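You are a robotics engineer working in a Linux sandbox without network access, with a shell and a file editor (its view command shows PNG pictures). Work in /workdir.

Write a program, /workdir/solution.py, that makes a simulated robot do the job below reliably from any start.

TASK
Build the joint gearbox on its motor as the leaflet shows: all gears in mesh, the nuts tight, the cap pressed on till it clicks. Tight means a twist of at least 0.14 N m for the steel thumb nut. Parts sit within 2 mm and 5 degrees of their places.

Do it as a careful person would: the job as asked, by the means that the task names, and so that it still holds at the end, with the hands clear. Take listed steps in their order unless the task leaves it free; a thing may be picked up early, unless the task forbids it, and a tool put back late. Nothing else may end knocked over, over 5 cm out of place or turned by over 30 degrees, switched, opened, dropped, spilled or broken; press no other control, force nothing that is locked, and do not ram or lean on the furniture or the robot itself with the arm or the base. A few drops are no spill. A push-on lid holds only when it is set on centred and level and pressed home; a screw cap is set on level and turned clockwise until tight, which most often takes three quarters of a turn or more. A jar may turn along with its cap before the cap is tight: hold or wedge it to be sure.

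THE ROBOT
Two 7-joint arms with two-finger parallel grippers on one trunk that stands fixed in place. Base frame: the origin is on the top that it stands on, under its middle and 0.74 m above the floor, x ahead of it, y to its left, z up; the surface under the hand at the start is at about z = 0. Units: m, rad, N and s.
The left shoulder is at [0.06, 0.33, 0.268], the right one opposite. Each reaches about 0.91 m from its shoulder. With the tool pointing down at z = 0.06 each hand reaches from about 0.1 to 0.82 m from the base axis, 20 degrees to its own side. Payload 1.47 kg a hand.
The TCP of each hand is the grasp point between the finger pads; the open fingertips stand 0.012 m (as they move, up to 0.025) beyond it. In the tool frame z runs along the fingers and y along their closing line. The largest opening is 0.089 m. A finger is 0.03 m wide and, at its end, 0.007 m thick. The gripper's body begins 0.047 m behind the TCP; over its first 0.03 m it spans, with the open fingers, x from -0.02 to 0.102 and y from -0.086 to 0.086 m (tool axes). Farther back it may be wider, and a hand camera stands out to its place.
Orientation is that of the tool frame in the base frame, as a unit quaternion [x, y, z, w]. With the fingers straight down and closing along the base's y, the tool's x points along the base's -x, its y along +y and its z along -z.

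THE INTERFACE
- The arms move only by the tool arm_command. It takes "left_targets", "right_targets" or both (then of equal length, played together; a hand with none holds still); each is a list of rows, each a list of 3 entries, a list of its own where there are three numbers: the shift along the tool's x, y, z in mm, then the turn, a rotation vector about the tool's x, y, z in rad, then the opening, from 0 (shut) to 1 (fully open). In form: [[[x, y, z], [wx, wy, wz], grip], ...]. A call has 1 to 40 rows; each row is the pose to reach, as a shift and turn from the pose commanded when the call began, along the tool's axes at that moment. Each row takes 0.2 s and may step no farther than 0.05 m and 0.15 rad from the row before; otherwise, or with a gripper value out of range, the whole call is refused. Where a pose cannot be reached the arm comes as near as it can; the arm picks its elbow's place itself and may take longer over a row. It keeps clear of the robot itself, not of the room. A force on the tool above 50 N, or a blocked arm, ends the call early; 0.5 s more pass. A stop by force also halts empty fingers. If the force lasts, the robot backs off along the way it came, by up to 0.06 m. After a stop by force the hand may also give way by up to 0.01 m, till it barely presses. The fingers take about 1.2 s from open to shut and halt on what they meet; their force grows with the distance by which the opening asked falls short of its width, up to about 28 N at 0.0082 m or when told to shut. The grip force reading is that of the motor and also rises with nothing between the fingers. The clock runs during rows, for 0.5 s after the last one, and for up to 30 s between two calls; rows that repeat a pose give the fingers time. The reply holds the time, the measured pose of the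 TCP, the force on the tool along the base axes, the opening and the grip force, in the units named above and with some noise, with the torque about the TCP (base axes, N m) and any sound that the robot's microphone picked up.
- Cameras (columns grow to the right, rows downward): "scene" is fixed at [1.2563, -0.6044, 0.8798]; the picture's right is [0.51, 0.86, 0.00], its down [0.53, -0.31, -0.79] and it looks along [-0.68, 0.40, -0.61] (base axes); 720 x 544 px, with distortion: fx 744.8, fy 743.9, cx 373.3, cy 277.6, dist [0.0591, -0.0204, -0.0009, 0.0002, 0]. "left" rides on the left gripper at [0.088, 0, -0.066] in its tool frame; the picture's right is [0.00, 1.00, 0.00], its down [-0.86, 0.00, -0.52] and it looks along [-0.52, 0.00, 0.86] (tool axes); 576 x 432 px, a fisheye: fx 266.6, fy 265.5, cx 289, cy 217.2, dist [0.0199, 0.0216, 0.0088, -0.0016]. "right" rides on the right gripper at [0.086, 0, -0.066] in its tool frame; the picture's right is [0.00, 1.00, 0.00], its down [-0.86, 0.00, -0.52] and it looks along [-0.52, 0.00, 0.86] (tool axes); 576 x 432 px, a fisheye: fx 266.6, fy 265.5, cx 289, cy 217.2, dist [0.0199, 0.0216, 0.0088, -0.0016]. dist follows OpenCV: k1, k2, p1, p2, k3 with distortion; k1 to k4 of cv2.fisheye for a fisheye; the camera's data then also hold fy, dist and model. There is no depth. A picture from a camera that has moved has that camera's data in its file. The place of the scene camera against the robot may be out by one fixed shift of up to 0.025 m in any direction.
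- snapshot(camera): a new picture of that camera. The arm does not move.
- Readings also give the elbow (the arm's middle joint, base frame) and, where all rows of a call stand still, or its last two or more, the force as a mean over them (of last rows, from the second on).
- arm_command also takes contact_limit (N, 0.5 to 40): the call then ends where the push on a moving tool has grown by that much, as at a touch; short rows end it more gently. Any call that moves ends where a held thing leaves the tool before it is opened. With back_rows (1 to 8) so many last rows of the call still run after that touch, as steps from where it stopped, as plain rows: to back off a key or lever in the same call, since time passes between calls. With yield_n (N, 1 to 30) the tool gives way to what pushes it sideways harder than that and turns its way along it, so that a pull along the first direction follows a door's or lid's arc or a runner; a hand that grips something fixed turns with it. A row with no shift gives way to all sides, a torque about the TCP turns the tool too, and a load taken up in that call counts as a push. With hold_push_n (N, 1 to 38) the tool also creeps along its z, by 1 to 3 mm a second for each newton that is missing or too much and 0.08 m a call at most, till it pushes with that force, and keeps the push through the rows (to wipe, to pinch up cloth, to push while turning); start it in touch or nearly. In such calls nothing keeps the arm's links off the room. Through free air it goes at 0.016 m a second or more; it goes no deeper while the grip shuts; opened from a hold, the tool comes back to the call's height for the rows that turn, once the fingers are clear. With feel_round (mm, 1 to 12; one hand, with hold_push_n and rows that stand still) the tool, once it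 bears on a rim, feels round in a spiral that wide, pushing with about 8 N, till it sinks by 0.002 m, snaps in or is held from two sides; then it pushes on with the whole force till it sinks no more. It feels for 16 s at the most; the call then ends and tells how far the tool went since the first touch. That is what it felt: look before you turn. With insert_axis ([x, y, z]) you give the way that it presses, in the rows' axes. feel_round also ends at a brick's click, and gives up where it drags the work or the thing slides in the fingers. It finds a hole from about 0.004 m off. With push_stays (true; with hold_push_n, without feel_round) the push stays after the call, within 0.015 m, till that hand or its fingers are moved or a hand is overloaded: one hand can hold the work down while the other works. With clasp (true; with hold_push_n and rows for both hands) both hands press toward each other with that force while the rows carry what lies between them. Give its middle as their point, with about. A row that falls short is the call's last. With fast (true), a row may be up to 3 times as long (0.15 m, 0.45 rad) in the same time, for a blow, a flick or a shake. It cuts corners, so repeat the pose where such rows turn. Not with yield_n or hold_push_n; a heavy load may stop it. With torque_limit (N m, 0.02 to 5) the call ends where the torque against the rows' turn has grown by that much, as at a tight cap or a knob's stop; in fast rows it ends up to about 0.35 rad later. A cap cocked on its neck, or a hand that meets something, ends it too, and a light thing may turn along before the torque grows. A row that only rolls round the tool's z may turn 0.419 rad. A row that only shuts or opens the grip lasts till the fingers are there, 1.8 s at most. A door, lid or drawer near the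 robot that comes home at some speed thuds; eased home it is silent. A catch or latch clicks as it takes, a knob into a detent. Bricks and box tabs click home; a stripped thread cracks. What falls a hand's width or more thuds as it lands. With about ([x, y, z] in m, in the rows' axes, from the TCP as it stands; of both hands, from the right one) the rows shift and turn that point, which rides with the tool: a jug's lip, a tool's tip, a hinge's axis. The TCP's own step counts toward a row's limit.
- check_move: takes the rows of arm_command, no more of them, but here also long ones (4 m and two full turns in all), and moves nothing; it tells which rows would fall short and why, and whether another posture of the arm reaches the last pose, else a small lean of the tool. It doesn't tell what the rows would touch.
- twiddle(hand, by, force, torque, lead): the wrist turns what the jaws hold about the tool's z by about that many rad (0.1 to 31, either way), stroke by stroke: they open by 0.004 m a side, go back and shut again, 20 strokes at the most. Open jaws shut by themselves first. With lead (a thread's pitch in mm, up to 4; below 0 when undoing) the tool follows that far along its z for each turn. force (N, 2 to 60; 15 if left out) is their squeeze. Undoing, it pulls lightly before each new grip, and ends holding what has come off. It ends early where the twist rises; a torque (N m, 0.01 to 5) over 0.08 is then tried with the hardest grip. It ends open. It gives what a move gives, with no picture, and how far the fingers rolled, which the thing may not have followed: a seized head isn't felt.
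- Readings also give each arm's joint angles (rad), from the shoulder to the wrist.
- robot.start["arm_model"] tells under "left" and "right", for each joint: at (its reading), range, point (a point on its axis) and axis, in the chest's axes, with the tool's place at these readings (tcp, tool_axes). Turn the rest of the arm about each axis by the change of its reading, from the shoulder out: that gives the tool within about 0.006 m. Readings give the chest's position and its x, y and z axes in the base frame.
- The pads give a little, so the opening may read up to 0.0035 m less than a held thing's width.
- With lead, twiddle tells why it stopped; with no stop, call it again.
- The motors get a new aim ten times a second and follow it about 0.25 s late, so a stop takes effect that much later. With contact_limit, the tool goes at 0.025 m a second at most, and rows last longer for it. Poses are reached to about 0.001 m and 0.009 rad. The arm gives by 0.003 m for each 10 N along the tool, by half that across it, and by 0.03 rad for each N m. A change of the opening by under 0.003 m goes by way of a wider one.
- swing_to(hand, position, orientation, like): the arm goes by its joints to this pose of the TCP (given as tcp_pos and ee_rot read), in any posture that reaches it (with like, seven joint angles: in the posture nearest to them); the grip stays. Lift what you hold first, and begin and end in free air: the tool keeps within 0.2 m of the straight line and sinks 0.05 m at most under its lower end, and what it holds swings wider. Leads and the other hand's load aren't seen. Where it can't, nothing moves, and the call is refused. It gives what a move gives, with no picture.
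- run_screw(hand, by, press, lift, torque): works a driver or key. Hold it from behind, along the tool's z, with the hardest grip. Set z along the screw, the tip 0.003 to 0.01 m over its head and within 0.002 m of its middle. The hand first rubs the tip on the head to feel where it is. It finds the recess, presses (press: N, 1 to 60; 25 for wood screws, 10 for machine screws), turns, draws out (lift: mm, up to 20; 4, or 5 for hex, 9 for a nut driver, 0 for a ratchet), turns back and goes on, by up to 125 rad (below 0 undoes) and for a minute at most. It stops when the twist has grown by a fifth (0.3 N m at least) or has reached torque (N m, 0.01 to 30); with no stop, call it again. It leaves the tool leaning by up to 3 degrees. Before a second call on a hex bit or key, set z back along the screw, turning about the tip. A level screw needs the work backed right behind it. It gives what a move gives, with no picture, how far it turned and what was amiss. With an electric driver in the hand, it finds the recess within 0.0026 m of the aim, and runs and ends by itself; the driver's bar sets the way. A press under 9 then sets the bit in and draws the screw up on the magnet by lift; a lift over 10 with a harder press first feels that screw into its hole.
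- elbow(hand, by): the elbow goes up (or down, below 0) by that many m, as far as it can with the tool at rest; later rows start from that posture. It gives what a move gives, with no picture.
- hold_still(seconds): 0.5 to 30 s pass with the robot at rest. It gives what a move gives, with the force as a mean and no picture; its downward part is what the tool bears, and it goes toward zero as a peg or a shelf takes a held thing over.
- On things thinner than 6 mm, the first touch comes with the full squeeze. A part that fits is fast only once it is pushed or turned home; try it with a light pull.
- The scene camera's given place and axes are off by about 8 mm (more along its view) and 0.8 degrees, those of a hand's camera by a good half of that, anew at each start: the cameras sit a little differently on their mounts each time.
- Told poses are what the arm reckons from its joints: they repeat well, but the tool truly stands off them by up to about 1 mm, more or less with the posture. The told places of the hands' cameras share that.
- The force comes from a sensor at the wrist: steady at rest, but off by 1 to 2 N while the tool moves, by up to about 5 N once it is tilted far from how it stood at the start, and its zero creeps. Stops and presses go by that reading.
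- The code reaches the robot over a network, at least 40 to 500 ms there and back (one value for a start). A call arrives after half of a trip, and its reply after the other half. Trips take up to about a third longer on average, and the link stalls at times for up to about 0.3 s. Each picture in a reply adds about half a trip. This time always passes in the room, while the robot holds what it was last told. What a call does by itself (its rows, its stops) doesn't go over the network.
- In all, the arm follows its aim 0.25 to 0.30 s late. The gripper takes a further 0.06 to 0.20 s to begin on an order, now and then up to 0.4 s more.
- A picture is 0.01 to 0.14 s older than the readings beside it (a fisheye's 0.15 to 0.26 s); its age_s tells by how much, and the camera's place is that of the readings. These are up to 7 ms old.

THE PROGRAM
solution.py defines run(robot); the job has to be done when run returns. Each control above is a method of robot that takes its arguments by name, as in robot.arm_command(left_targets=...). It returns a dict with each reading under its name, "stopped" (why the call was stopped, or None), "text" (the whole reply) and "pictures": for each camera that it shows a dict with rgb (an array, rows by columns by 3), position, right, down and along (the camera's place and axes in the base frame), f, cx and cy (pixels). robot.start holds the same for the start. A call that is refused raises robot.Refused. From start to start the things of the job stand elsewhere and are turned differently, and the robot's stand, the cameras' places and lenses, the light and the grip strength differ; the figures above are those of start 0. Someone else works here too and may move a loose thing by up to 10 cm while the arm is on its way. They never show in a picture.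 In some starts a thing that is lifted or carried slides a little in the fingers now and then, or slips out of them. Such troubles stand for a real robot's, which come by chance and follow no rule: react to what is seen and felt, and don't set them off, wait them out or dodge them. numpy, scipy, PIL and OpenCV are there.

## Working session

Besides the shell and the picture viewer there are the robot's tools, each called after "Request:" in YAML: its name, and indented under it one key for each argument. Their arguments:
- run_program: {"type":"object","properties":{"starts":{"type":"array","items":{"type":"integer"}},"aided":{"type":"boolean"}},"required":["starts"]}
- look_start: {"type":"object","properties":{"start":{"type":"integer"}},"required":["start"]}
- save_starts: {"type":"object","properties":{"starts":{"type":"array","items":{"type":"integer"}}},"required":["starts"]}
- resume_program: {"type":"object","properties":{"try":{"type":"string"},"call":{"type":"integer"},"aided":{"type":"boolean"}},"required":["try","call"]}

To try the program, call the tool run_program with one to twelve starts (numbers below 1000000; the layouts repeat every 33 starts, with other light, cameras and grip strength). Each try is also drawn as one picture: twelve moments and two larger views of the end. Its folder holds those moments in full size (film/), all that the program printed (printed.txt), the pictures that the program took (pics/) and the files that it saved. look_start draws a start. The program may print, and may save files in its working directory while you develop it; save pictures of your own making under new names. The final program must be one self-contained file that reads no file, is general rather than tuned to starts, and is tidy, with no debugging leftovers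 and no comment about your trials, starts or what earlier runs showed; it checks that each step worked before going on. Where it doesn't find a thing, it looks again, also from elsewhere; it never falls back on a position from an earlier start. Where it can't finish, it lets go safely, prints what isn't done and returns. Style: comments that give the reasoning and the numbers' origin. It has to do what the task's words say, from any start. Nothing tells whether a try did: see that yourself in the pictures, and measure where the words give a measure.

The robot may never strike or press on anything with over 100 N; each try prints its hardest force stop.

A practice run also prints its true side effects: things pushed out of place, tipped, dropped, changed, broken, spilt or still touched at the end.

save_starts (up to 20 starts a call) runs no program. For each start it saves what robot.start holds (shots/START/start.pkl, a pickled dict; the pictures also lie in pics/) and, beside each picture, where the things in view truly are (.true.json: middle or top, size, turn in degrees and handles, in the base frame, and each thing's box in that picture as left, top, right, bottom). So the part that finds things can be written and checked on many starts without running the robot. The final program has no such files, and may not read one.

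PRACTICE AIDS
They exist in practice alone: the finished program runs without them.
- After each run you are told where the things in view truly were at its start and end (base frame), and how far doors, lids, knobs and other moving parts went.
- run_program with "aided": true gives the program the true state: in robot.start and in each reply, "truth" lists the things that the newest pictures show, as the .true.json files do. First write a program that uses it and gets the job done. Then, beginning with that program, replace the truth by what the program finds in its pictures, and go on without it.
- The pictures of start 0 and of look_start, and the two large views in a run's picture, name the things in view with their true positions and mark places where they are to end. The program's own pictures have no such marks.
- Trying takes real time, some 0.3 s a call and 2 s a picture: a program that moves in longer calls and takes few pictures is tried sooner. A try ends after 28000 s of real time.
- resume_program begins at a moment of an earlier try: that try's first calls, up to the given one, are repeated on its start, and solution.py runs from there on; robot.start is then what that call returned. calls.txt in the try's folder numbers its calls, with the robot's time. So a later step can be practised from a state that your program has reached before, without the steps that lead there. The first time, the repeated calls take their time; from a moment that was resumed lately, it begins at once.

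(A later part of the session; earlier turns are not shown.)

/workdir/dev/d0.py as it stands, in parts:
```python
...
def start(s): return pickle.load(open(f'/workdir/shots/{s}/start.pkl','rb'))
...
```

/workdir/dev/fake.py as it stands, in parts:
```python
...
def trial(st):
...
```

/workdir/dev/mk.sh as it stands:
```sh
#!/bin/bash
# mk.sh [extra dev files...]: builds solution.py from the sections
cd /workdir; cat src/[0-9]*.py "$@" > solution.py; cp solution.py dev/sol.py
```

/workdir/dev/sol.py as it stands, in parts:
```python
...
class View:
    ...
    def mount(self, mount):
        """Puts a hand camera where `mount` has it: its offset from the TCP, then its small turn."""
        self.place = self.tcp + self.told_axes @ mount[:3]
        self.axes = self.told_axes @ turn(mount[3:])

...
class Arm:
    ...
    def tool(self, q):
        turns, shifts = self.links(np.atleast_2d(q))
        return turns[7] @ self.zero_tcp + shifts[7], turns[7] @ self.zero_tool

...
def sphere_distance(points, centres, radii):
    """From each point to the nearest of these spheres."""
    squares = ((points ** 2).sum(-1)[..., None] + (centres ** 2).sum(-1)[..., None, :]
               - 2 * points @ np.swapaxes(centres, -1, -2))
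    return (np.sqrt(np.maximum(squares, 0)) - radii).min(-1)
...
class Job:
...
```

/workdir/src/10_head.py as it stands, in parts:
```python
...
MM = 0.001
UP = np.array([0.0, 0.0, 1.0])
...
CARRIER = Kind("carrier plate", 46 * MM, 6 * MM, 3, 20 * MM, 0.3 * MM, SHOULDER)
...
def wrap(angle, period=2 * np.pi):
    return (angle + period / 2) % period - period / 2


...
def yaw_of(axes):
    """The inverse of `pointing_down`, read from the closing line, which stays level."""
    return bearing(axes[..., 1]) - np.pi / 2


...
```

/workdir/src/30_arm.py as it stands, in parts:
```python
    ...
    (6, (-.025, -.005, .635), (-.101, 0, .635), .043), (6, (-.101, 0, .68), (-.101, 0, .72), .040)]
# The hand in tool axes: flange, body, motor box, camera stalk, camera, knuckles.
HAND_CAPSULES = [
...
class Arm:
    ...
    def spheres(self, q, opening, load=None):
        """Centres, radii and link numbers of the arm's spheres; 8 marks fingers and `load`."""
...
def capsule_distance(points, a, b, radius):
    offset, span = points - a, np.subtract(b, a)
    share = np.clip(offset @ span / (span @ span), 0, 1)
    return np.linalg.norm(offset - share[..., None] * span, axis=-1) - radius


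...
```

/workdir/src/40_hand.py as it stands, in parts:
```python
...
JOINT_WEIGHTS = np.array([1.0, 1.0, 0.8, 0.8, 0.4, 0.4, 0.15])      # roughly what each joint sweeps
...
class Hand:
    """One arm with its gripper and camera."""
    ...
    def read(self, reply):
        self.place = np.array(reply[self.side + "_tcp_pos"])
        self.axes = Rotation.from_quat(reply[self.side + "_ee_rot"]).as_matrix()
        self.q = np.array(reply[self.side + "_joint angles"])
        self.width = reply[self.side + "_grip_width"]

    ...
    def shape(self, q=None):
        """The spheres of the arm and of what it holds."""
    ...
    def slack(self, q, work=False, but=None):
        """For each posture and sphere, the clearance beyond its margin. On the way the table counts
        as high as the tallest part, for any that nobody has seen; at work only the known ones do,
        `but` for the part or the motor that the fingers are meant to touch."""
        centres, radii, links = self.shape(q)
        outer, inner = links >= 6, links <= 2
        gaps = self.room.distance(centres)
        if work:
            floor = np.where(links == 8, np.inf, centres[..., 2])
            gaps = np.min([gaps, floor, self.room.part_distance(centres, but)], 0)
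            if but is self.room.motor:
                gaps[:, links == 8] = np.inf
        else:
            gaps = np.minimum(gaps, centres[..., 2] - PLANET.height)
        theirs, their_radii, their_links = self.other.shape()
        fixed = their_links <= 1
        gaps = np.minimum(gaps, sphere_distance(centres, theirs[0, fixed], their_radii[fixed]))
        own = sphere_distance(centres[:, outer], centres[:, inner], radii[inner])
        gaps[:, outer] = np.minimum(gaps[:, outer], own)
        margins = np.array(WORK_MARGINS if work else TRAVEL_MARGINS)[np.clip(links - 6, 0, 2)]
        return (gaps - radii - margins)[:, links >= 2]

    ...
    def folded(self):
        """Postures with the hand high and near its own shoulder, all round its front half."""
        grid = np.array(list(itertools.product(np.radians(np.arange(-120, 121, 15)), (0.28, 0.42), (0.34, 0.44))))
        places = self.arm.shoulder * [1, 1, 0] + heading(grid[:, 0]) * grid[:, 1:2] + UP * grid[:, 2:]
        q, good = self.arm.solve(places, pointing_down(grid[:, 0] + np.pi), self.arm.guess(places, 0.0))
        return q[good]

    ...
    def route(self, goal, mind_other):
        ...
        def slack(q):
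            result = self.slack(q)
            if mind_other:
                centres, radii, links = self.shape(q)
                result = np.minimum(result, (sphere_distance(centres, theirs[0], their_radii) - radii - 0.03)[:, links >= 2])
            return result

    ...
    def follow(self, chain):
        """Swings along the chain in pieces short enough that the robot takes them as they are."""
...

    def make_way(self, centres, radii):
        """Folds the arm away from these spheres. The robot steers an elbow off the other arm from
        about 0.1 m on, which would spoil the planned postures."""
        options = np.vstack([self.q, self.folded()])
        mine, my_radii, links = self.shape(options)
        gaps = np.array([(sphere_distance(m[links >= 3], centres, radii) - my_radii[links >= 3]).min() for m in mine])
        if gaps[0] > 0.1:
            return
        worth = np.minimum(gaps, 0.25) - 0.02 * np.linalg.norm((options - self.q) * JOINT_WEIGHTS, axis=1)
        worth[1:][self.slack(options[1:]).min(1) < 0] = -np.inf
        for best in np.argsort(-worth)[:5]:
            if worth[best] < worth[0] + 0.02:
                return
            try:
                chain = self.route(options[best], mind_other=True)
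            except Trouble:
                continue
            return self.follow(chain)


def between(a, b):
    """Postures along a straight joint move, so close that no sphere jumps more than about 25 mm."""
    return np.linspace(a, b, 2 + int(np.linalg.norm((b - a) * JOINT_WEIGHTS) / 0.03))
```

```bash
cd /workdir/dev && cat > f2.py <<'EOF'
from fake import *
R0=Hand.route; seen=set()
def route(h,goal,mind_other):
    try: return R0(h,goal,mind_other)
    except Trouble:
        key=(h.side,tuple(goal.round(2)),mind_other)
        if key not in seen:
            seen.add(key); print('  fail',h.side,'mind',mind_other,'from',h.q.round(2),h.place.round(2),'to',goal.round(2),h.arm.tool(goal)[0].round(2),'other',h.other.place.round(2),h.other.q.round(2),'wall',h.room.wall,'leaf',h.room.leaflet[0].round(2),'motor',h.room.motor.middle[:2])
            c,r,l=h.shape(h.q); l=l[l>=2]; sl=h.slack(np.array([h.q,goal])); print('    slack by link',[[(k,round(float(s[l==k].min()),3)) for k in range(2,9)] for s in sl], 'folded free',(h.slack(h.folded()).min(1)>0).sum(),len(h.folded()))
        raise
Hand.route=route
for st in map(int,sys.argv[1:]): trial(st)
EOF
OMP_NUM_THREADS=1 python f2.py 3 6 18 26
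```

```text
  fail right mind True from [ 1.07  0.33  0.    1.82  0.    1.   -1.14] [0.32 0.15 0.16] to [ 1.49  0.42  0.    1.83  0.    0.9  -1.39] [[0.11 0.23 0.11]] other [0.3  0.47 0.44] [-0.52 -0.58  0.    1.95 -0.    1.77  0.  ] wall (array([1., 0., 0.]), np.float64(0.73)) leaf [0.48 0.05 0.  ] motor [0.28 0.12]
    slack by link [[(2, 0.177), (3, 0.201), (4, 0.227), (5, 0.237), (6, 0.163), (7, 0.081), (8, 0.016)], [(2, 0.177), (3, 0.138), (4, 0.099), (5, 0.099), (6, 0.014), (7, -0.007), (8, -0.007)]] folded free 62 68
3 seen 10 built 1 {'swing': 19, 'rows': 52, 'look': 16} sweep 33 4s r [] minroom 3.1 TROUBLE no free way was found for the right arm
  fail left mind True from [-0.   -0.13  0.    1.57 -0.    1.7  -0.  ] [0.48 0.33 0.44] to [ 1.52  0.12  0.    2.25 -0.    0.77 -0.83] [[ 0.08 -0.13  0.11]] other [ 0.48 -0.33  0.34] [ 0.   -0.2   0.    1.93  0.    1.41  0.  ] wall (array([0., 1., 0.]), np.float64(0.48000000000000004)) leaf [0.41 0.21 0.  ] motor [0.43 0.03]
    slack by link [[(2, 0.079), (3, 0.061), (4, 0.005), (5, 0.029), (6, 0.083), (7, 0.061), (8, 0.043)], [(2, 0.082), (3, 0.105), (4, 0.112), (5, 0.094), (6, 0.064), (7, 0.054), (8, 0.035)]] folded free 16 68
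6 seen 10 built 2 {'swing': 23, 'rows': 116, 'look': 20} sweep 36 1s rr [] minroom 2.2 TROUBLE no free way was found for the left arm
  fail left mind True from [ 1.02 -0.26  0.    2.52 -0.    0.88 -0.99] [0.25 0.02 0.16] to [ 1.55  0.33  0.    1.99 -0.    0.83 -1.06] [[ 0.07 -0.19  0.11]] other [ 0.47 -0.22  0.34] [ 0.26 -0.2   0.    1.93  0.    1.41 -0.  ] wall (array([ 0.707, -0.707,  0.   ]), np.float64(0.6303122292025696)) leaf [ 0.44 -0.09  0.  ] motor [0.283 0.028]
    slack by link [[(2, 0.177), (3, 0.282), (4, 0.237), (5, 0.227), (6, 0.163), (7, 0.081), (8, 0.016)], [(2, 0.177), (3, 0.15), (4, 0.082), (5, 0.073), (6, 0.033), (7, 0.011), (8, 0.009)]] folded free 62 68
18 seen 10 built 8 {'swing': 47, 'rows': 509, 'look': 45} sweep 51 7s lllllllll [['left', 'thumb', '-0.4']] minroom 1.7 TROUBLE no free way was found for the left arm
  fail right mind True from [ 1.37  0.62  0.    1.59  0.36  0.7  -0.97] [0.16 0.33 0.12] to [ 1.51  0.37  0.    1.88  0.32  1.11 -2.33] [[0.03 0.17 0.12]] other [0.3  0.47 0.34] [-0.52 -0.68  0.    2.31 -0.    1.51 -0.  ] wall (array([1., 0., 0.]), np.float64(0.78)) leaf [0.51 0.11 0.  ] motor [0.33 0.17]
    slack by link [[(2, 0.177), (3, 0.122), (4, 0.138), (5, 0.127), (6, 0.032), (7, -0.01), (8, -0.014)], [(2, 0.177), (3, 0.145), (4, 0.094), (5, 0.09), (6, 0.032), (7, 0.024), (8, 0.028)]] folded free 62 68
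  fail right mind True from [ 1.36  0.56  0.    1.56  0.33  0.79 -0.94] [0.16 0.33 0.16] to [ 1.64  0.29  0.    2.02 -0.    0.84 -0.45] [[0.02 0.18 0.12]] other [0.34 0.33 0.44] [-0.   -0.58  0.    1.95 -0.    1.77 -0.  ] wall (array([1., 0., 0.]), np.float64(0.78)) leaf [0.51 0.11 0.  ] motor [0.33 0.17]
    slack by link [[(2, 0.177), (3, 0.131), (4, 0.143), (5, 0.139), (6, 0.035), (7, -0.01), (8, -0.014)], [(2, 0.177), (3, 0.156), (4, 0.062), (5, 0.047), (6, 0.051), (7, 0.017), (8, 0.031)]] folded free 62 68
26 seen 10 built 3 {'swing': 32, 'rows': 213, 'look': 25} sweep 38 4s llrr [['right', 'planet', '-0.4']] minroom 1.4 FATAL no free way was found for the right arm TROUBLE no free way was found for the right arm
```

```bash
cd /workdir/dev && cat > f3.py <<'EOF'
from fake import *
R0=Hand.route; M0=Hand.make_way; last=[]
def mw(h,centres,radii):
    options = np.vstack([h.q, h.folded()]); mine, my_radii, links = h.shape(options)
    G=np.array([[ (sphere_distance(m[links==k], centres, radii) - my_radii[links==k]).min() for k in range(2,9)] for m in mine]); ok=h.slack(options).min(1)>0
    b=np.argsort(-np.where(ok,G[:,1:].min(1),-9))[:3]
    last[:]=[('now',G[0].round(3)),*[(options[i].round(2),G[i].round(3)) for i in b]]
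    M0(h,centres,radii); last.append(('moved to',h.q.round(2)))
Hand.make_way=mw
def route(h,goal,mind_other):
    try: return R0(h,goal,mind_other)
    except Trouble:
        print('fail',h.side,mind_other,h.q.round(2),goal.round(2)); print(*last,sep='\n'); print(R0(h,goal,False).round(2)); raise SystemExit
Hand.route=route
for st in map(int,sys.argv[1:]):
    try: trial(st)
    except SystemExit: pass
EOF
OMP_NUM_THREADS=1 python f3.py 3 6 18 26
```

```text
fail right True [ 1.07  0.33  0.    1.82  0.    1.   -1.14] [ 1.49  0.42  0.    1.83  0.    0.9  -1.39]
('now', array([-0.058,  0.052,  0.105,  0.126,  0.225,  0.192,  0.184]))
(array([-0.26, -0.58,  0.  ,  1.95, -0.  ,  1.77,  0.  ]), array([-0.048,  0.074,  0.105,  0.118,  0.192,  0.138,  0.126]))
(array([-0.26, -0.68,  0.  ,  2.3 , -0.  ,  1.51,  0.  ]), array([-0.049,  0.08 ,  0.069,  0.073,  0.135,  0.131,  0.116]))
(array([-0.52, -0.68,  0.  ,  2.3 , -0.  ,  1.51,  0.  ]), array([-0.058,  0.066,  0.069,  0.081,  0.166,  0.182,  0.179]))
('moved to', array([-0.52, -0.58,  0.  ,  1.95, -0.  ,  1.77,  0.  ]))
[[ 1.07  0.33  0.    1.82  0.    1.   -1.14]
 [ 1.49  0.29  0.    1.63  0.    1.23 -1.39]
 [ 1.49  0.38  0.    1.8   0.    0.97 -1.39]
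 [ 1.49  0.42  0.    1.83  0.    0.9  -1.39]]
fail left True [-0.   -0.13  0.    1.57 -0.    1.7  -0.  ] [ 1.52  0.12  0.    2.25 -0.    0.77 -0.83]
('now', array([ 0.045,  0.088,  0.005, -0.037, -0.064, -0.044,  0.043]))
(array([ 0.  , -0.2 ,  0.  ,  1.93,  0.  ,  1.41,  0.  ]), array([0.019, 0.148, 0.205, 0.201, 0.206, 0.162, 0.154]))
(array([ 0.  , -0.13,  0.  ,  1.57,  0.  ,  1.7 ,  0.  ]), array([0.019, 0.146, 0.233, 0.236, 0.246, 0.204, 0.2  ]))
(array([-0.26, -0.68,  0.  ,  2.31,  0.  ,  1.51,  0.  ]), array([0.012, 0.143, 0.217, 0.215, 0.226, 0.184, 0.175]))
('moved to', array([ 0.  , -0.2 ,  0.  ,  1.93,  0.  ,  1.41,  0.  ]))
[[-0.   -0.13  0.    1.57 -0.    1.7  -0.  ]
 [ 1.52  0.12  0.    2.25 -0.    0.77 -0.83]]
fail left True [ 1.02 -0.26  0.    2.52 -0.    0.88 -0.99] [ 1.55  0.33  0.    1.99 -0.    0.83 -1.06]
('now', array([-0.02 ,  0.101,  0.201,  0.202,  0.225,  0.204,  0.192]))
(array([ 0.26, -0.58,  0.  ,  1.95,  0.  ,  1.77, -0.  ]), array([-0.02 ,  0.128,  0.231,  0.238,  0.217,  0.143,  0.125]))
(array([-0.  , -0.68,  0.  ,  2.31,  0.  ,  1.51, -0.  ]), array([-0.028,  0.115,  0.192,  0.193,  0.212,  0.176,  0.164]))
(array([-0.  , -0.58,  0.  ,  1.95,  0.  ,  1.77, -0.  ]), array([-0.028,  0.109,  0.22 ,  0.244,  0.263,  0.201,  0.186]))
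('moved to', array([ 0.26, -0.2 ,  0.  ,  1.93,  0.  ,  1.41, -0.  ]))
[[ 1.02 -0.26  0.    2.52 -0.    0.88 -0.99]
 [ 1.55  0.33  0.    1.99 -0.    0.83 -1.06]]
fail right True [ 1.37  0.62  0.    1.59  0.36  0.7  -0.97] [ 1.51  0.37  0.    1.88  0.32  1.11 -2.33]
('now', array([-0.035,  0.089,  0.138,  0.137,  0.153,  0.11 ,  0.118]))
(array([-0.26, -0.58,  0.  ,  1.95, -0.  ,  1.77, -0.  ]), array([-0.029,  0.105,  0.163,  0.158,  0.154,  0.111,  0.105]))
(array([-0.52, -0.68,  0.  ,  2.31, -0.  ,  1.51, -0.  ]), array([-0.035,  0.089,  0.138,  0.137,  0.153,  0.11 ,  0.118]))
(array([-0.52, -0.68,  0.  ,  2.31, -0.  ,  1.51, -0.  ]), array([-0.035,  0.089,  0.138,  0.137,  0.153,  0.11 ,  0.118]))
('moved to', array([-0.52, -0.68,  0.  ,  2.31, -0.  ,  1.51, -0.  ]))
[[ 1.37  0.62  0.    1.59  0.36  0.7  -0.97]
 [ 1.05 -0.13  0.    1.57 -0.    1.7  -0.  ]
 [ 1.51  0.37  0.    1.88  0.32  1.11 -2.33]]
```

```bash
cd /workdir && python - <<'EOF'
s=open('src/40_hand.py').read()
s=s.replace('''        theirs, their_radii, their_links = self.other.shape()
        fixed = their_links <= 1
        gaps = np.minimum(gaps, sphere_distance(centres, theirs[0, fixed], their_radii[fixed]))
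''','''        for capsule in ARM_ROOT:
            gaps = np.minimum(gaps, capsule_distance(centres - self.other.arm.shoulder, *capsule))
''')
s=s.replace("their_radii) - radii - 0.03)","their_radii) - radii - 0.02)")
a=s.index('    def make_way('); b=s.index('def between(')
s=s[:a]+'''    def make_way(self, centres, radii):
        """Folds the arm away from these spheres. The robot steers an elbow off the other arm from
        about 0.1 m on, which would spoil the planned postures."""
        options = np.vstack([self.q, self.folded()])
        mine, my_radii, links = self.shape(options)
        gaps = np.array([sphere_distance(one, centres, radii) for one in mine]) - my_radii
        gaps = np.stack([gaps[:, links == link].min(1) for link in range(3, 9)], 1)
        if gaps[0].min() > 0.1:
            return
        cost = 100 * (np.maximum(0.2 - gaps, 0) ** 2).sum(1) + np.linalg.norm((options - self.q) * JOINT_WEIGHTS, axis=1) / 10
        cost[1:][self.slack(options[1:]).min(1) < 0] = np.inf
        for best in np.argsort(cost)[:8]:
            if cost[best] > cost[0] - 0.2:
                return
            try:
                chain = self.route(options[best], mind_other=True)
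            except Trouble:
                continue
            return self.follow(chain)


'''+s[b:]
open('src/40_hand.py','w').write(s)
s=open('src/30_arm.py').read()
s=s.replace('''# The hand in tool axes''','''# What an arm fills however it folds away, seen from its shoulder: its column and its turning shoulder.
ARM_ROOT = [((0, 0, -.268), (0, 0, -.26), .068), ((0, 0, -.22), (0, 0, 0), .050), ((0, 0, 0), (0, 0, .08), .123)]
# The hand in tool axes''')
open('src/30_arm.py','w').write(s)
EOF
dev/mk.sh; cd dev; (OMP_NUM_THREADS=1 python fake.py $(seq 0 16) > /tmp/a.txt &  OMP_NUM_THREADS=1 python fake.py $(seq 17 32) > /tmp/b.txt; wait); cat /tmp/a.txt /tmp/b.txt | sed "s/'rows.*'look'//; s/[]['\"]//g"
```

```text
0 seen 10 built 10 {swing: 50, : 53} sweep 53 2s llllllrrrrr right, thumb, -0.4 minroom 1.5
1 seen 10 built 10 {swing: 54, : 53} sweep 54 2s llllllrrrrr left, sun, -0.4 minroom 2.6
2 seen 10 built 10 {swing: 58, : 54} sweep 55 2s llllllllllll left, carrier, -0.4, left, shaft, -0.7 minroom 1.8
3 seen 10 built 10 {swing: 63, : 56} sweep 68 2s rllllllllrllll left, planet, -0.7, left, planet, -0.7, left, sun, -0.4, left, thumb, -0.4 minroom 0.6
4 seen 10 built 10 {swing: 66, : 54} sweep 59 2s llrllllrrrrr left, carrier, -0.4, right, thumb, -0.4 minroom 1.4
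5 seen 10 built 10 {swing: 61, : 54} sweep 60 2s lllllllllrrr left, planet, -0.4, left, planet, -0.7 minroom 1.6
6 seen 10 built 10 {swing: 56, : 54} sweep 55 2s lllrrrrrrrrr right, sun, -0.4, right, thumb, -0.4 minroom 1.0
7 seen 10 built 10 {swing: 58, : 53} sweep 55 2s lllrrrrrrrr right, thumb, -1.0 minroom 1.4
8 seen 10 built 10 {swing: 55, : 54} sweep 59 2s llllllllllll left, sun, -0.4, left, thumb, -0.7 minroom 1.4
9 seen 10 built 10 {swing: 58, : 53} sweep 55 2s llrllllrrrr right, thumb, -0.4 minroom 1.2
10 seen 10 built 10 {swing: 59, : 53} sweep 57 2s rrrllrlllll right, ring, -0.4 minroom 1.6
11 seen 10 built 10 {swing: 58, : 53} sweep 56 1s rrllllllrll left, sun, -0.4 minroom 1.6
12 seen 10 built 10 {swing: 60, : 53} sweep 59 2s lrrllllrrrr left, planet, -0.4 minroom 1.8
13 seen 10 built 10 {swing: 60, : 55} sweep 55 2s llrrrrrrlrrrr right, planet, -0.4, right, carrier, -0.4, right, thumb, -0.4 minroom 0.0
14 seen 10 built 10 {swing: 57, : 52} sweep 52 1s rrllrrrrrl  minroom 1.2
15 seen 10 built 10 {swing: 64, : 54} sweep 66 2s lllllllrrlll left, planet, -0.4, right, thumb, -0.7 minroom 1.4
16 seen 10 built 10 {swing: 54, : 52} sweep 58 1s rrrrlllrrr  minroom 1.8
17 seen 10 built 10 {swing: 59, : 53} sweep 57 2s llrllllllrr left, thumb, -0.7 minroom 1.4
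18 seen 10 built 10 {swing: 60, : 55} sweep 60 2s llllllllllrrr left, thumb, -0.4, left, thumb, -0.4, right, thumb, -0.7 minroom 1.7
19 seen 10 built 10 {swing: 52, : 53} sweep 58 2s rrllrrrrlll right, sun, -0.4 minroom 1.6
20 seen 10 built 10 {swing: 54, : 52} sweep 55 1s lllllrrrlr  minroom 1.5
21 seen 10 built 10 {swing: 57, : 53} sweep 52 2s lllllllllll left, planet, -0.4 minroom 1.2
22 seen 10 built 10 {swing: 58, : 54} sweep 60 2s llllrrrrrrrr right, carrier, -0.4, right, thumb, -0.4 minroom 1.3
23 seen 10 built 10 {swing: 61, : 54} sweep 71 2s lllllllrrlll left, planet, -0.7, left, shaft, -0.4 minroom 2.2
24 seen 10 built 10 {swing: 61, : 55} sweep 57 2s lllllllllllrr left, planet, -0.4, left, carrier, -0.4, left, thumb, -0.7 minroom 1.8
25 seen 10 built 10 {swing: 59, : 53} sweep 58 2s rrlrrllllll right, planet, -0.7 minroom 1.5
26 seen 10 built 10 {swing: 59, : 54} sweep 67 2s llrlllllllrr left, planet, -0.7, left, sun, -0.4 minroom 1.4
27 seen 10 built 10 {swing: 53, : 53} sweep 63 1s lrrrrrrrrrr right, sun, -0.4 minroom 2.0
28 seen 10 built 10 {swing: 67, : 54} sweep 58 2s lrlllllrrrll left, planet, -0.4, left, shaft, -0.4 minroom 1.4
29 seen 10 built 10 {swing: 67, : 55} sweep 65 2s llrrrrrrlllll right, carrier, -0.4, left, thumb, -0.4, left, shaft, -0.7 minroom 0.0
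30 seen 10 built 10 {swing: 51, : 54} sweep 53 2s rrrlllllllll right, planet, -0.4, left, shaft, -0.7 minroom 0.7
31 seen 10 built 10 {swing: 60, : 55} sweep 60 2s llllllrrrrrrr right, thumb, -0.4, right, thumb, -0.4, right, shaft, -0.4 minroom 1.6
32 seen 10 built 10 {swing: 55, : 53} sweep 56 2s lllllllllrr left, thumb, -0.7 minroom 2.0
```

```bash
cd /workdir && cat > dev/log.py <<'EOF'


# ---- development only ----
import pickle, time, traceback
LOG = []; STATE = {"t": 0, "job": None, "last": {}}
np.set_printoptions(precision=1, suppress=True, linewidth=200)
def note(*a):
    print("t%.0f" % STATE["t"], *[("%.2f" % x if isinstance(x, (float, np.floating)) else x) for x in a], flush=True)
class Spy:
    def __init__(s, robot): s.r = robot; s.start = robot.start; s.Refused = robot.Refused
    def __getattr__(s, name):
        def f(**k):
            o = getattr(s.r, name)(**k)
            if "t" in o: STATE["t"] = o["t"]; STATE["last"] = {a: b for a, b in o.items() if a not in ("pictures", "truth")}
            if o.get("stopped") or o.get("heard") or any("reach," in a for a in o): note("   <", name, (o.get("stopped") or "")[:150], o.get("heard", ""), [b[:100] for a, b in o.items() if "reach," in a] or "")
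            if name == "snapshot":
                p = dict(o["pictures"][k["camera"]]); p["rgb"] = cv2.imencode(".png", p["rgb"])[1]
                job = STATE["job"]; h = [h for h in job.hands if h.side == k["camera"]]; h = h[0] if h else None
                held = h and h.held and (h.held.kind.name, h.held.place.copy(), h.held.angle)
                LOG.append(dict(cam=k["camera"], pic=p, last=STATE["last"], truth=o.get("truth"), mount=h and h.mount.copy(), held=held,
                                who=[fr.name for fr in traceback.extract_stack()[-5:-1]]))
                if held and o.get("truth"):
                    want = h.place + h.axes @ h.held.place; T = [t for t in o["truth"] if h.held.kind.name in t["name"]]
                    if T:
                        t = min(T, key=lambda t: np.linalg.norm(np.array(t["centre"]) - want))
                        note("   pic", len(LOG) - 1, "true-held", (np.array(t["centre"]) - want - UP * h.held.kind.height / 2) @ h.axes / MM, "tilt", t["tilt"], "dyaw",
                             np.degrees(wrap(np.radians(t["yaw"] + 90 * (h.held.kind is CARRIER)) - h.held.angle - yaw_of(h.axes), h.held.kind.period)), "w", h.width / MM)
            return o
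        return f
_run, _init = run, Job.__init__
def _init2(self, robot): _init(self, robot); STATE["job"] = self
Job.__init__ = _init2
def run(robot):
    t0 = time.time()
    try: _run(Spy(robot))
    finally:
        pickle.dump(dict(start={k: v for k, v in robot.start.items() if k != "pictures"}, log=LOG), open("log.pkl", "wb"))
        note("END built", len(STATE["job"].built), "real %.0f s" % (time.time() - t0), "pics", len(LOG))
EOF
dev/mk.sh dev/log.py && python -c "import solution"
```

```text
(no output)
```

Request:
run_program:
  starts: [0,3,7]
  aided: true

```text
start 0: the program ran to its end; ended at 959 s after 313 calls; force stops 0; side effects: none; picture: runs/019_start0/film.png
truly, at the start (base frame, m): ring gear middle [0.192, 0.06, 0.009], turned 19.0 degrees; planet gear middle [0.207, -0.22, 0.012], turned -96.0 degrees; planet gear middle [0.275, -0.174, 0.012], turned 0.0 degrees; planet gear middle [0.5, -0.108, 0.012], turned -27.0 degrees; sun gear middle [0.376, -0.124, 0.012], turned -125.0 degrees; carrier plate middle [0.594, 0.153, 0.017], turned 5.0 degrees; steel thumb nut middle [0.739, -0.086, 0.007], turned 159.0 degrees; steel thumb nut middle [0.682, -0.043, 0.007], turned -137.0 degrees; steel thumb nut middle [0.612, -0.093, 0.007], turned 81.0 degrees; shaft cap middle [0.574, -0.02, 0.011], turned -105.0 degrees; joint motor middle [0.43, 0.03, 0.047], turned 0.0 degrees; gearbox leaflet middle [0.432, 0.339, 0.133], turned -5.0 degrees; round wooden block middle [0.595, 0.146, 0.007], turned -97.0 degrees
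truly, at the end (base frame, m): ring gear middle [0.43, 0.029, 0.061], turned -177.0 degrees; planet gear middle [0.4, 0.013, 0.064], turned -153.0 degrees; planet gear middle [0.43, 0.063, 0.064], turned -155.0 degrees; planet gear middle [0.458, 0.013, 0.064], turned -107.0 degrees; sun gear middle [0.43, 0.03, 0.064], turned -86.0 degrees; carrier plate middle [0.43, 0.036, 0.079], turned 0.0 degrees; steel thumb nut middle [0.4, 0.013, 0.088], turned 75.0 degrees; steel thumb nut middle [0.43, 0.064, 0.088], turned -142.0 degrees; steel thumb nut middle [0.459, 0.013, 0.088], turned 61.0 degrees; shaft cap middle [0.43, 0.03, 0.093], turned -75.0 degrees; joint motor middle [0.43, 0.03, 0.047], turned 0.0 degrees; round wooden block middle [0.595, 0.146, 0.007], turned -98.0 degrees; gearbox leaflet middle [0.432, 0.339, 0.133], turned -5.0 degrees
ch as was asked; the commanded pose now lies on the row's line, as far along as t  
t538 nut high [-0.4  0.5  5.6]
t602 twiddle [-0.9 -0.3  3.7] None 19.02
t664 twiddle [-0.5 -0.4  0.9] None 15.71
t690    < twiddle the twist at the wrist rose to the torque asked for  
t690 twiddle [-0.7  0.4  0.4] the twist at the wrist rose to the torque asked for 2.69
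t694 inspect thumb nut [-0.5  0.2 -1.1] 0.00 0.62
t701 measured right thumb nut [740.2 -85.8   0. ] 0.00 0.96 lean -0.35
t710 grip thumb nut 21.30 [ 0.1  0.4 -0.2]
t727 measured right thumb nut [ 490.8 -180.6    0. ] 269.63 0.95 lean 0.00
t735 grip thumb nut 20.80 [ 0.1 -0.5 -0.4]
t737 held thumb nut [-0.5  0.  30.5] 194.59
t738    pic 46 true-held [0.3 0.7 0.4] tilt 0 dyaw 159.37 w 20.80
t738 fit thumb nut 1 room 5.92
t743    pic 47 true-held [-0.4 -0.2  0. ] tilt 0 dyaw 159.05 w 20.80
t748    < arm_command stopped in row 7 (right hand): the force on the tool changed by as much as was asked; the commanded pose now lies on the row's line, as far along as t  
t749 nut high [ 0.3  0.3 10.1]
t754    < arm_command stopped in row 2 (right hand): it sank and bears again, or is held from two sides; the commanded pose is now the measured one  
t754 nut high [-1.1 -0.1  5.6]
t814 twiddle [-1.5  0.1  2.4] None 16.41
t874 twiddle [-1.3  0.6 -0.6] None 15.53
t910    < twiddle the twist at the wrist rose to the torque asked for  
t910 twiddle [-1.2  0.4 -2. ] the twist at the wrist rose to the torque asked for 5.78
t915 inspect thumb nut [-0.2 -0.2  0.7] 0.00 0.46
t922 measured right shaft cap [574.  -20.5   0. ] 0.00 0.90 lean 0.00
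t930 grip shaft cap 17.50 [ 0.  -0.3  0.5]
t932 held shaft cap [-0.3  0.  39.8] -89.68
t933    pic 50 true-held [-0.7 -0.4 -0.2] tilt 0 dyaw -105.00 w 17.50
t933 fit shaft cap None room 3.70
t937    pic 51 true-held [-0.   0.7  0.4] tilt 0 dyaw -105.07 w 17.50
t941    < arm_command stopped in row 8 (right hand): the force on the tool changed by as much as was asked; the commanded pose now lies on the row's line, as far along as t  
t941 cap high 10.30
t951    < arm_command stopped in row 2 (right hand): it sank and bears again, or is held from two sides; the commanded pose is now the measured one  
t954    < arm_command stopped in row 14 (right hand): the force on the tool changed by as much as was asked; the commanded pose now lies on the row's line, as far along as  snap 
t954 cap [-0.6 -0.9 -0.1] snap
t959 inspect shaft cap [-1.2  0.4 11.7] 0.00 0.28
t959 END built 10 real 1665 s pics 53

start 3: the program ran to its end; ended at 689 s after 327 calls; force stops 0; side effects: none; picture: runs/019_start3/film.png
truly, at the start (base frame, m): ring gear middle [0.294, 0.308, 0.009], turned -179.0 degrees; planet gear middle [0.152, 0.423, 0.012], turned 110.0 degrees; planet gear middle [0.234, -0.018, 0.012], turned -50.0 degrees; planet gear middle [0.101, 0.228, 0.012], turned -77.0 degrees; sun gear middle [0.23, 0.495, 0.012], turned 21.0 degrees; carrier plate middle [0.324, -0.081, 0.017], turned -92.0 degrees; steel thumb nut middle [0.208, -0.277, 0.007], turned 49.0 degrees; steel thumb nut middle [0.055, -0.087, 0.007], turned 73.0 degrees; steel thumb nut middle [0.08, 0.111, 0.007], turned -64.0 degrees; shaft cap middle [0.412, 0.1, 0.011], turned -82.0 degrees; gearbox leaflet middle [0.576, 0.041, 0.133], turned -97.0 degrees; joint motor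 middle [0.28, 0.12, 0.047], turned -90.0 degrees; round wooden block middle [0.317, -0.08, 0.007], turned 166.0 degrees
truly, at the end (base frame, m): ring gear middle [0.28, 0.12, 0.061], turned -77.0 degrees; planet gear middle [0.314, 0.119, 0.064], turned -94.0 degrees; planet gear middle [0.263, 0.149, 0.064], turned -71.0 degrees; planet gear middle [0.263, 0.091, 0.064], turned 123.0 degrees; sun gear middle [0.28, 0.12, 0.064], turned -124.0 degrees; carrier plate middle [0.343, -0.082, 0.014], turned -95.0 degrees; steel thumb nut middle [0.208, -0.277, 0.007], turned 49.0 degrees; steel thumb nut middle [0.055, -0.087, 0.007], turned 73.0 degrees; steel thumb nut middle [0.08, 0.111, 0.007], turned -64.0 degrees; shaft cap middle [0.412, 0.1, 0.011], turned -82.0 degrees; round wooden block middle [0.318, -0.08, 0.007], turned 166.0 degrees; joint motor middle [0.28, 0.12, 0.047], turned -90.0 degrees; gearbox leaflet middle [0.576, 0.041, 0.133], turned -97.0 degrees
eld [-0.7 -0.1  0.1] tilt 0 dyaw 0.19 w 18.80
t457 fit planet gear 0 room 2.67
t463    pic 29 true-held [-0.3 -0.1 -0.1] tilt 0 dyaw -4.84 w 18.40
t470 high 0.99 [ 0.3 -0.1  0.5]
t475 inspect planet gear [ 0.  -0.1 -0.4] -2.94 0.29
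t475 ring -0.09 0.57
t484 measured left planet gear [101.4 228.4   0. ] -4.50 0.68 lean -0.70
t492 grip planet gear 18.80 [-0.5  0.1  0.3]
t495 TROUBLE the robot refused a move: it found no way there; nothing moved
t506    < arm_command stopped in row 8 (left hand): the force on the tool changed by as much as was asked; the commanded pose now lies on the row's line, as far along as th  
t513 measured left planet gear [194.8 -90.5   0. ] -1.65 0.65 lean 0.00
t522 grip planet gear 18.80 [-0.2  0.6  0.2]
t524 held planet gear [ 5.9  0.  39.6] 133.32
t526    pic 33 true-held [-0.3  0.2 -0.1] tilt 0 dyaw 0.65 w 18.80
t526 fit planet gear 2 room 3.23
t532    pic 34 true-held [0.4 0.1 0.4] tilt 1 dyaw 5.52 w 18.40
t539 high 0.44 [ 0.4 -0.4 -0.1]
t544 inspect planet gear [-0.  -0.   0.3] 4.69 0.37
t544 ring 0.58 0.48
t553 measured left sun gear [229.6 495.    0. ] -8.59 0.41 lean -0.35
t561 grip sun gear 17.60 [ 0.4 -0.4 -0.7]
t579 measured left sun gear [489.7 419.8   0. ] -94.71 0.58 lean 0.00
t587 grip sun gear 17.20 [ 0.4  0.1 -0.2]
t590 held sun gear [-0.   0.  39.1] 10.25
t591    pic 38 true-held [ 0.4 -0.4 -0.1] tilt 0 dyaw -3.29 w 17.20
t591 fit sun gear None room 1.69
t596    pic 39 true-held [ 0.8 -0.1  0.7] tilt 0 dyaw -3.00 w 17.20
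t603 high 0.80 [ 0.4 -0.2  0.3]
t608 inspect sun gear [-0.   0.  -0.1] -5.08 0.28
t616 measured right carrier plate [316.1 -80.6  14. ] -1.87 0.68 lean 0.00
t624 grip carrier plate 20.00 [-0.1 -0.   0.3]
t627    < arm_command stopped in row 7 (right hand): the held thing left the tool; the commanded pose is now the measured one  
t627 TROUBLE the carrier plate slipped out of the fingers
t641 measured right carrier plate [334.9 -81.5  14. ] -5.31 0.66 lean 0.00
t650 grip carrier plate 0.00 [ 0.5 -0.1  0.2]
t652 TROUBLE what the fingers closed on was not as wide as a carrier plate
t658 measured right carrier plate [334.4 -81.6  14. ] -5.62 0.68 lean 0.00
t667 grip carrier plate 0.00 [0.1 0.1 0.4]
t668 TROUBLE what the fingers closed on was not as wide as a carrier plate
t675 measured right carrier plate [338.7 -79.6  14. ] -10.00 0.50 lean 0.00
t684 grip carrier plate 0.00 [-0.1 -0.1  0.1]
t686 TROUBLE what the fingers closed on was not as wide as a carrier plate
t689 END built 5 real 984 s pics 46

start 7: the program ran to its end; ended at 537 s after 319 calls; force stops 0; side effects: none; picture: runs/019_start7/film.png
truly, at the start (base frame, m): ring gear middle [0.47, 0.314, 0.009], turned -113.0 degrees; planet gear middle [0.239, 0.287, 0.012], turned 151.0 degrees; planet gear middle [0.604, 0.431, 0.012], turned 123.0 degrees; planet gear middle [0.338, 0.264, 0.012], turned 88.0 degrees; sun gear middle [0.514, 0.192, 0.012], turned -67.0 degrees; carrier plate middle [0.262, -0.054, 0.017], turned -125.0 degrees; steel thumb nut middle [0.213, 0.153, 0.007], turned 157.0 degrees; steel thumb nut middle [0.049, 0.051, 0.007], turned 136.0 degrees; steel thumb nut middle [0.375, -0.071, 0.007], turned 97.0 degrees; shaft cap middle [0.156, -0.089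, 0.011], turned 51.0 degrees; gearbox leaflet middle [0.583, -0.067, 0.133], turned -130.0 degrees; joint motor middle [0.354, 0.099, 0.047], turned -135.0 degrees; round wooden block middle [0.256, -0.05, 0.007], turned 133.0 degrees
truly, at the end (base frame, m): ring gear middle [0.354, 0.099, 0.061], turned -141.0 degrees; planet gear middle [0.378, 0.075, 0.064], turned -2.0 degrees; planet gear middle [0.686, 0.434, 0.012], turned 122.0 degrees; planet gear middle [0.362, 0.131, 0.064], turned -171.0 degrees; sun gear middle [0.514, 0.192, 0.012], turned -67.0 degrees; carrier plate middle [0.262, -0.054, 0.017], turned -125.0 degrees; steel thumb nut middle [0.213, 0.153, 0.007], turned 157.0 degrees; steel thumb nut middle [0.049, 0.051, 0.007], turned 136.0 degrees; steel thumb nut middle [0.375, -0.071, 0.007], turned 97.0 degrees; shaft cap middle [0.156, -0.089, 0.011], turned 51.0 degrees; gearbox leaflet middle [0.585, -0.069, 0.133], turned -130.0 degrees; joint motor middle [0.354, 0.099, 0.047], turned -135.0 degrees; round wooden block middle [0.256, -0.05, 0.007], turned 133.0 degrees
.1 -0.3 -0.4] [353.   98.8   0. ] -44.88 0.30
t70 calibrated right [ 2.  -1.   1.7  2.5  0.3 -0.1] [353.   98.8   0. ] -44.88 0.33
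t70 parts [('planet gear', [598.0, 426.0], 0.58), ('thumb nut', [375.0, -74.0], 0.81), ('ring gear', [471.0, 316.0], 1.26), ('carrier plate', [256.0, -50.0], 1.09), ('sun gear', [512.0, 191.0], 0.91), ('shaft cap', [159.0, -89.0], 0.69), ('planet gear', [239.0, 282.0], 0.87), ('planet gear', [339.0, 261.0], 0.88), ('thumb nut', [211.0, 155.0], 0.83)]
t78 measured left ring gear [469.8 314.3   0. ] -1.94 0.63 lean 0.00
t86 grip ring gear 11.50 [0.  0.4 0.1]
t88 held ring gear [-0.2 55.  31.7] 201.43
t89    pic 13 true-held [ 0.7 -0.  -0. ] tilt 0 dyaw -0.04 w 11.50
t89 fit ring gear None room 3.30
t96    pic 14 true-held [ 0.9 -0.3 -0.3] tilt 0 dyaw 0.44 w 11.50
t100    < arm_command stopped in row 7 (left hand): the force on the tool changed by as much as was asked; the commanded pose now lies on the row's line, as far along as th  
t100 high 4.22 [0.1 0.2 3.7]
t107    < arm_command stopped in row 2 (left hand): it sank and bears again, or is held from two sides; the commanded pose is now the measured one  
t108 high 0.12 [-0.7  0.2  0.1]
t112 inspect ring gear [-0.5 -0.4  0.3] -4.08 0.54
t112 ring -4.08 0.54
t117 measured left planet gear [338.2 264.3   0. ] -8.38 0.63 lean 0.00
t125 grip planet gear 18.70 [ 0.3  0.1 -0.1]
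t127 held planet gear [ 5.9 -0.  39.3] 201.64
t128    pic 17 true-held [-0.2 -0.6  0.4] tilt 0 dyaw -0.62 w 18.70
t128 fit planet gear 1 room 2.93
t134    pic 18 true-held [ 0.3  0.1 -0.3] tilt 0 dyaw -0.09 w 18.70
t141 high 0.52 [ 0.1 -0.5  0. ]
t146 inspect planet gear [ 0.1 -0.   0. ] -2.81 0.36
t146 ring -4.22 0.53
t157 measured right planet gear [238.7 286.5   0. ] 7.00 0.62 lean 0.00
t165 grip planet gear 18.50 [ 0.4  0.8 -0.4]
t167 held planet gear [ 5.6  0.  39. ] 66.90
t168    pic 21 true-held [0.2 0.5 0.6] tilt 0 dyaw -0.00 w 18.50
t168 fit planet gear 0 room 1.03
t174    pic 22 true-held [ 0.8 -0.5  0.3] tilt 0 dyaw 0.81 w 18.50
t182 high 0.71 [0.1 0.2 0.2]
t186 inspect planet gear [ 0.1  0.2 -1. ] -2.44 0.32
t186 ring -4.04 0.55
t194 measured left planet gear [604.  430.6   0. ] 2.81 0.62 lean 0.00
t202 grip planet gear 0.00 [ 0.  -0.  -0.3]
t203 TROUBLE what the fingers closed on was not as wide as a planet gear
t210 gone planet gear [0.6 0.4 0. ]
t319 TROUBLE no planet gear was found
t428 TROUBLE no planet gear was found
t537 TROUBLE no planet gear was found
t537 END built 3 real 645 s pics 80
```

```bash
cd /workdir; ls; ls src dev runs | head -100; wc -l src/*.py
```

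```text
dev
pics
runs
shots
solution.py
src
start0
dev:
arm0.py
arm1.py
arm2.py
ba.py
base0.py
c1.py
c2.py
c3.py
d0.py
f2.py
f3.py
fake.py
layouts.py
lib0.py
log.py
m1.py
m2.py
meas.py
mk.sh
mont.py
mount0.npy
s1.py
sol.py
t1.py
t2.py
t3.py
t4.py
t5.py
t5h.py
t6.py
t7.py
t8.py
v1.py
v3.py
v4.py
v5.py
v6.py
x0.npy
xh.py

runs:
004_start7
005_start0
006_start0
007_start0
008_start0
009_start0
010_start0
011_start0
012_start0
013_start0
014_start0
015_start0
016_start0
017_start0
018_start0
019_start0
019_start3
019_start7

src:
10_head.py
20_camera.py
30_arm.py
40_hand.py
50_vision.py
60_job.py
  147 src/10_head.py
  105 src/20_camera.py
  190 src/30_arm.py
  280 src/40_hand.py
  293 src/50_vision.py
  343 src/60_job.py
 1358 total
```

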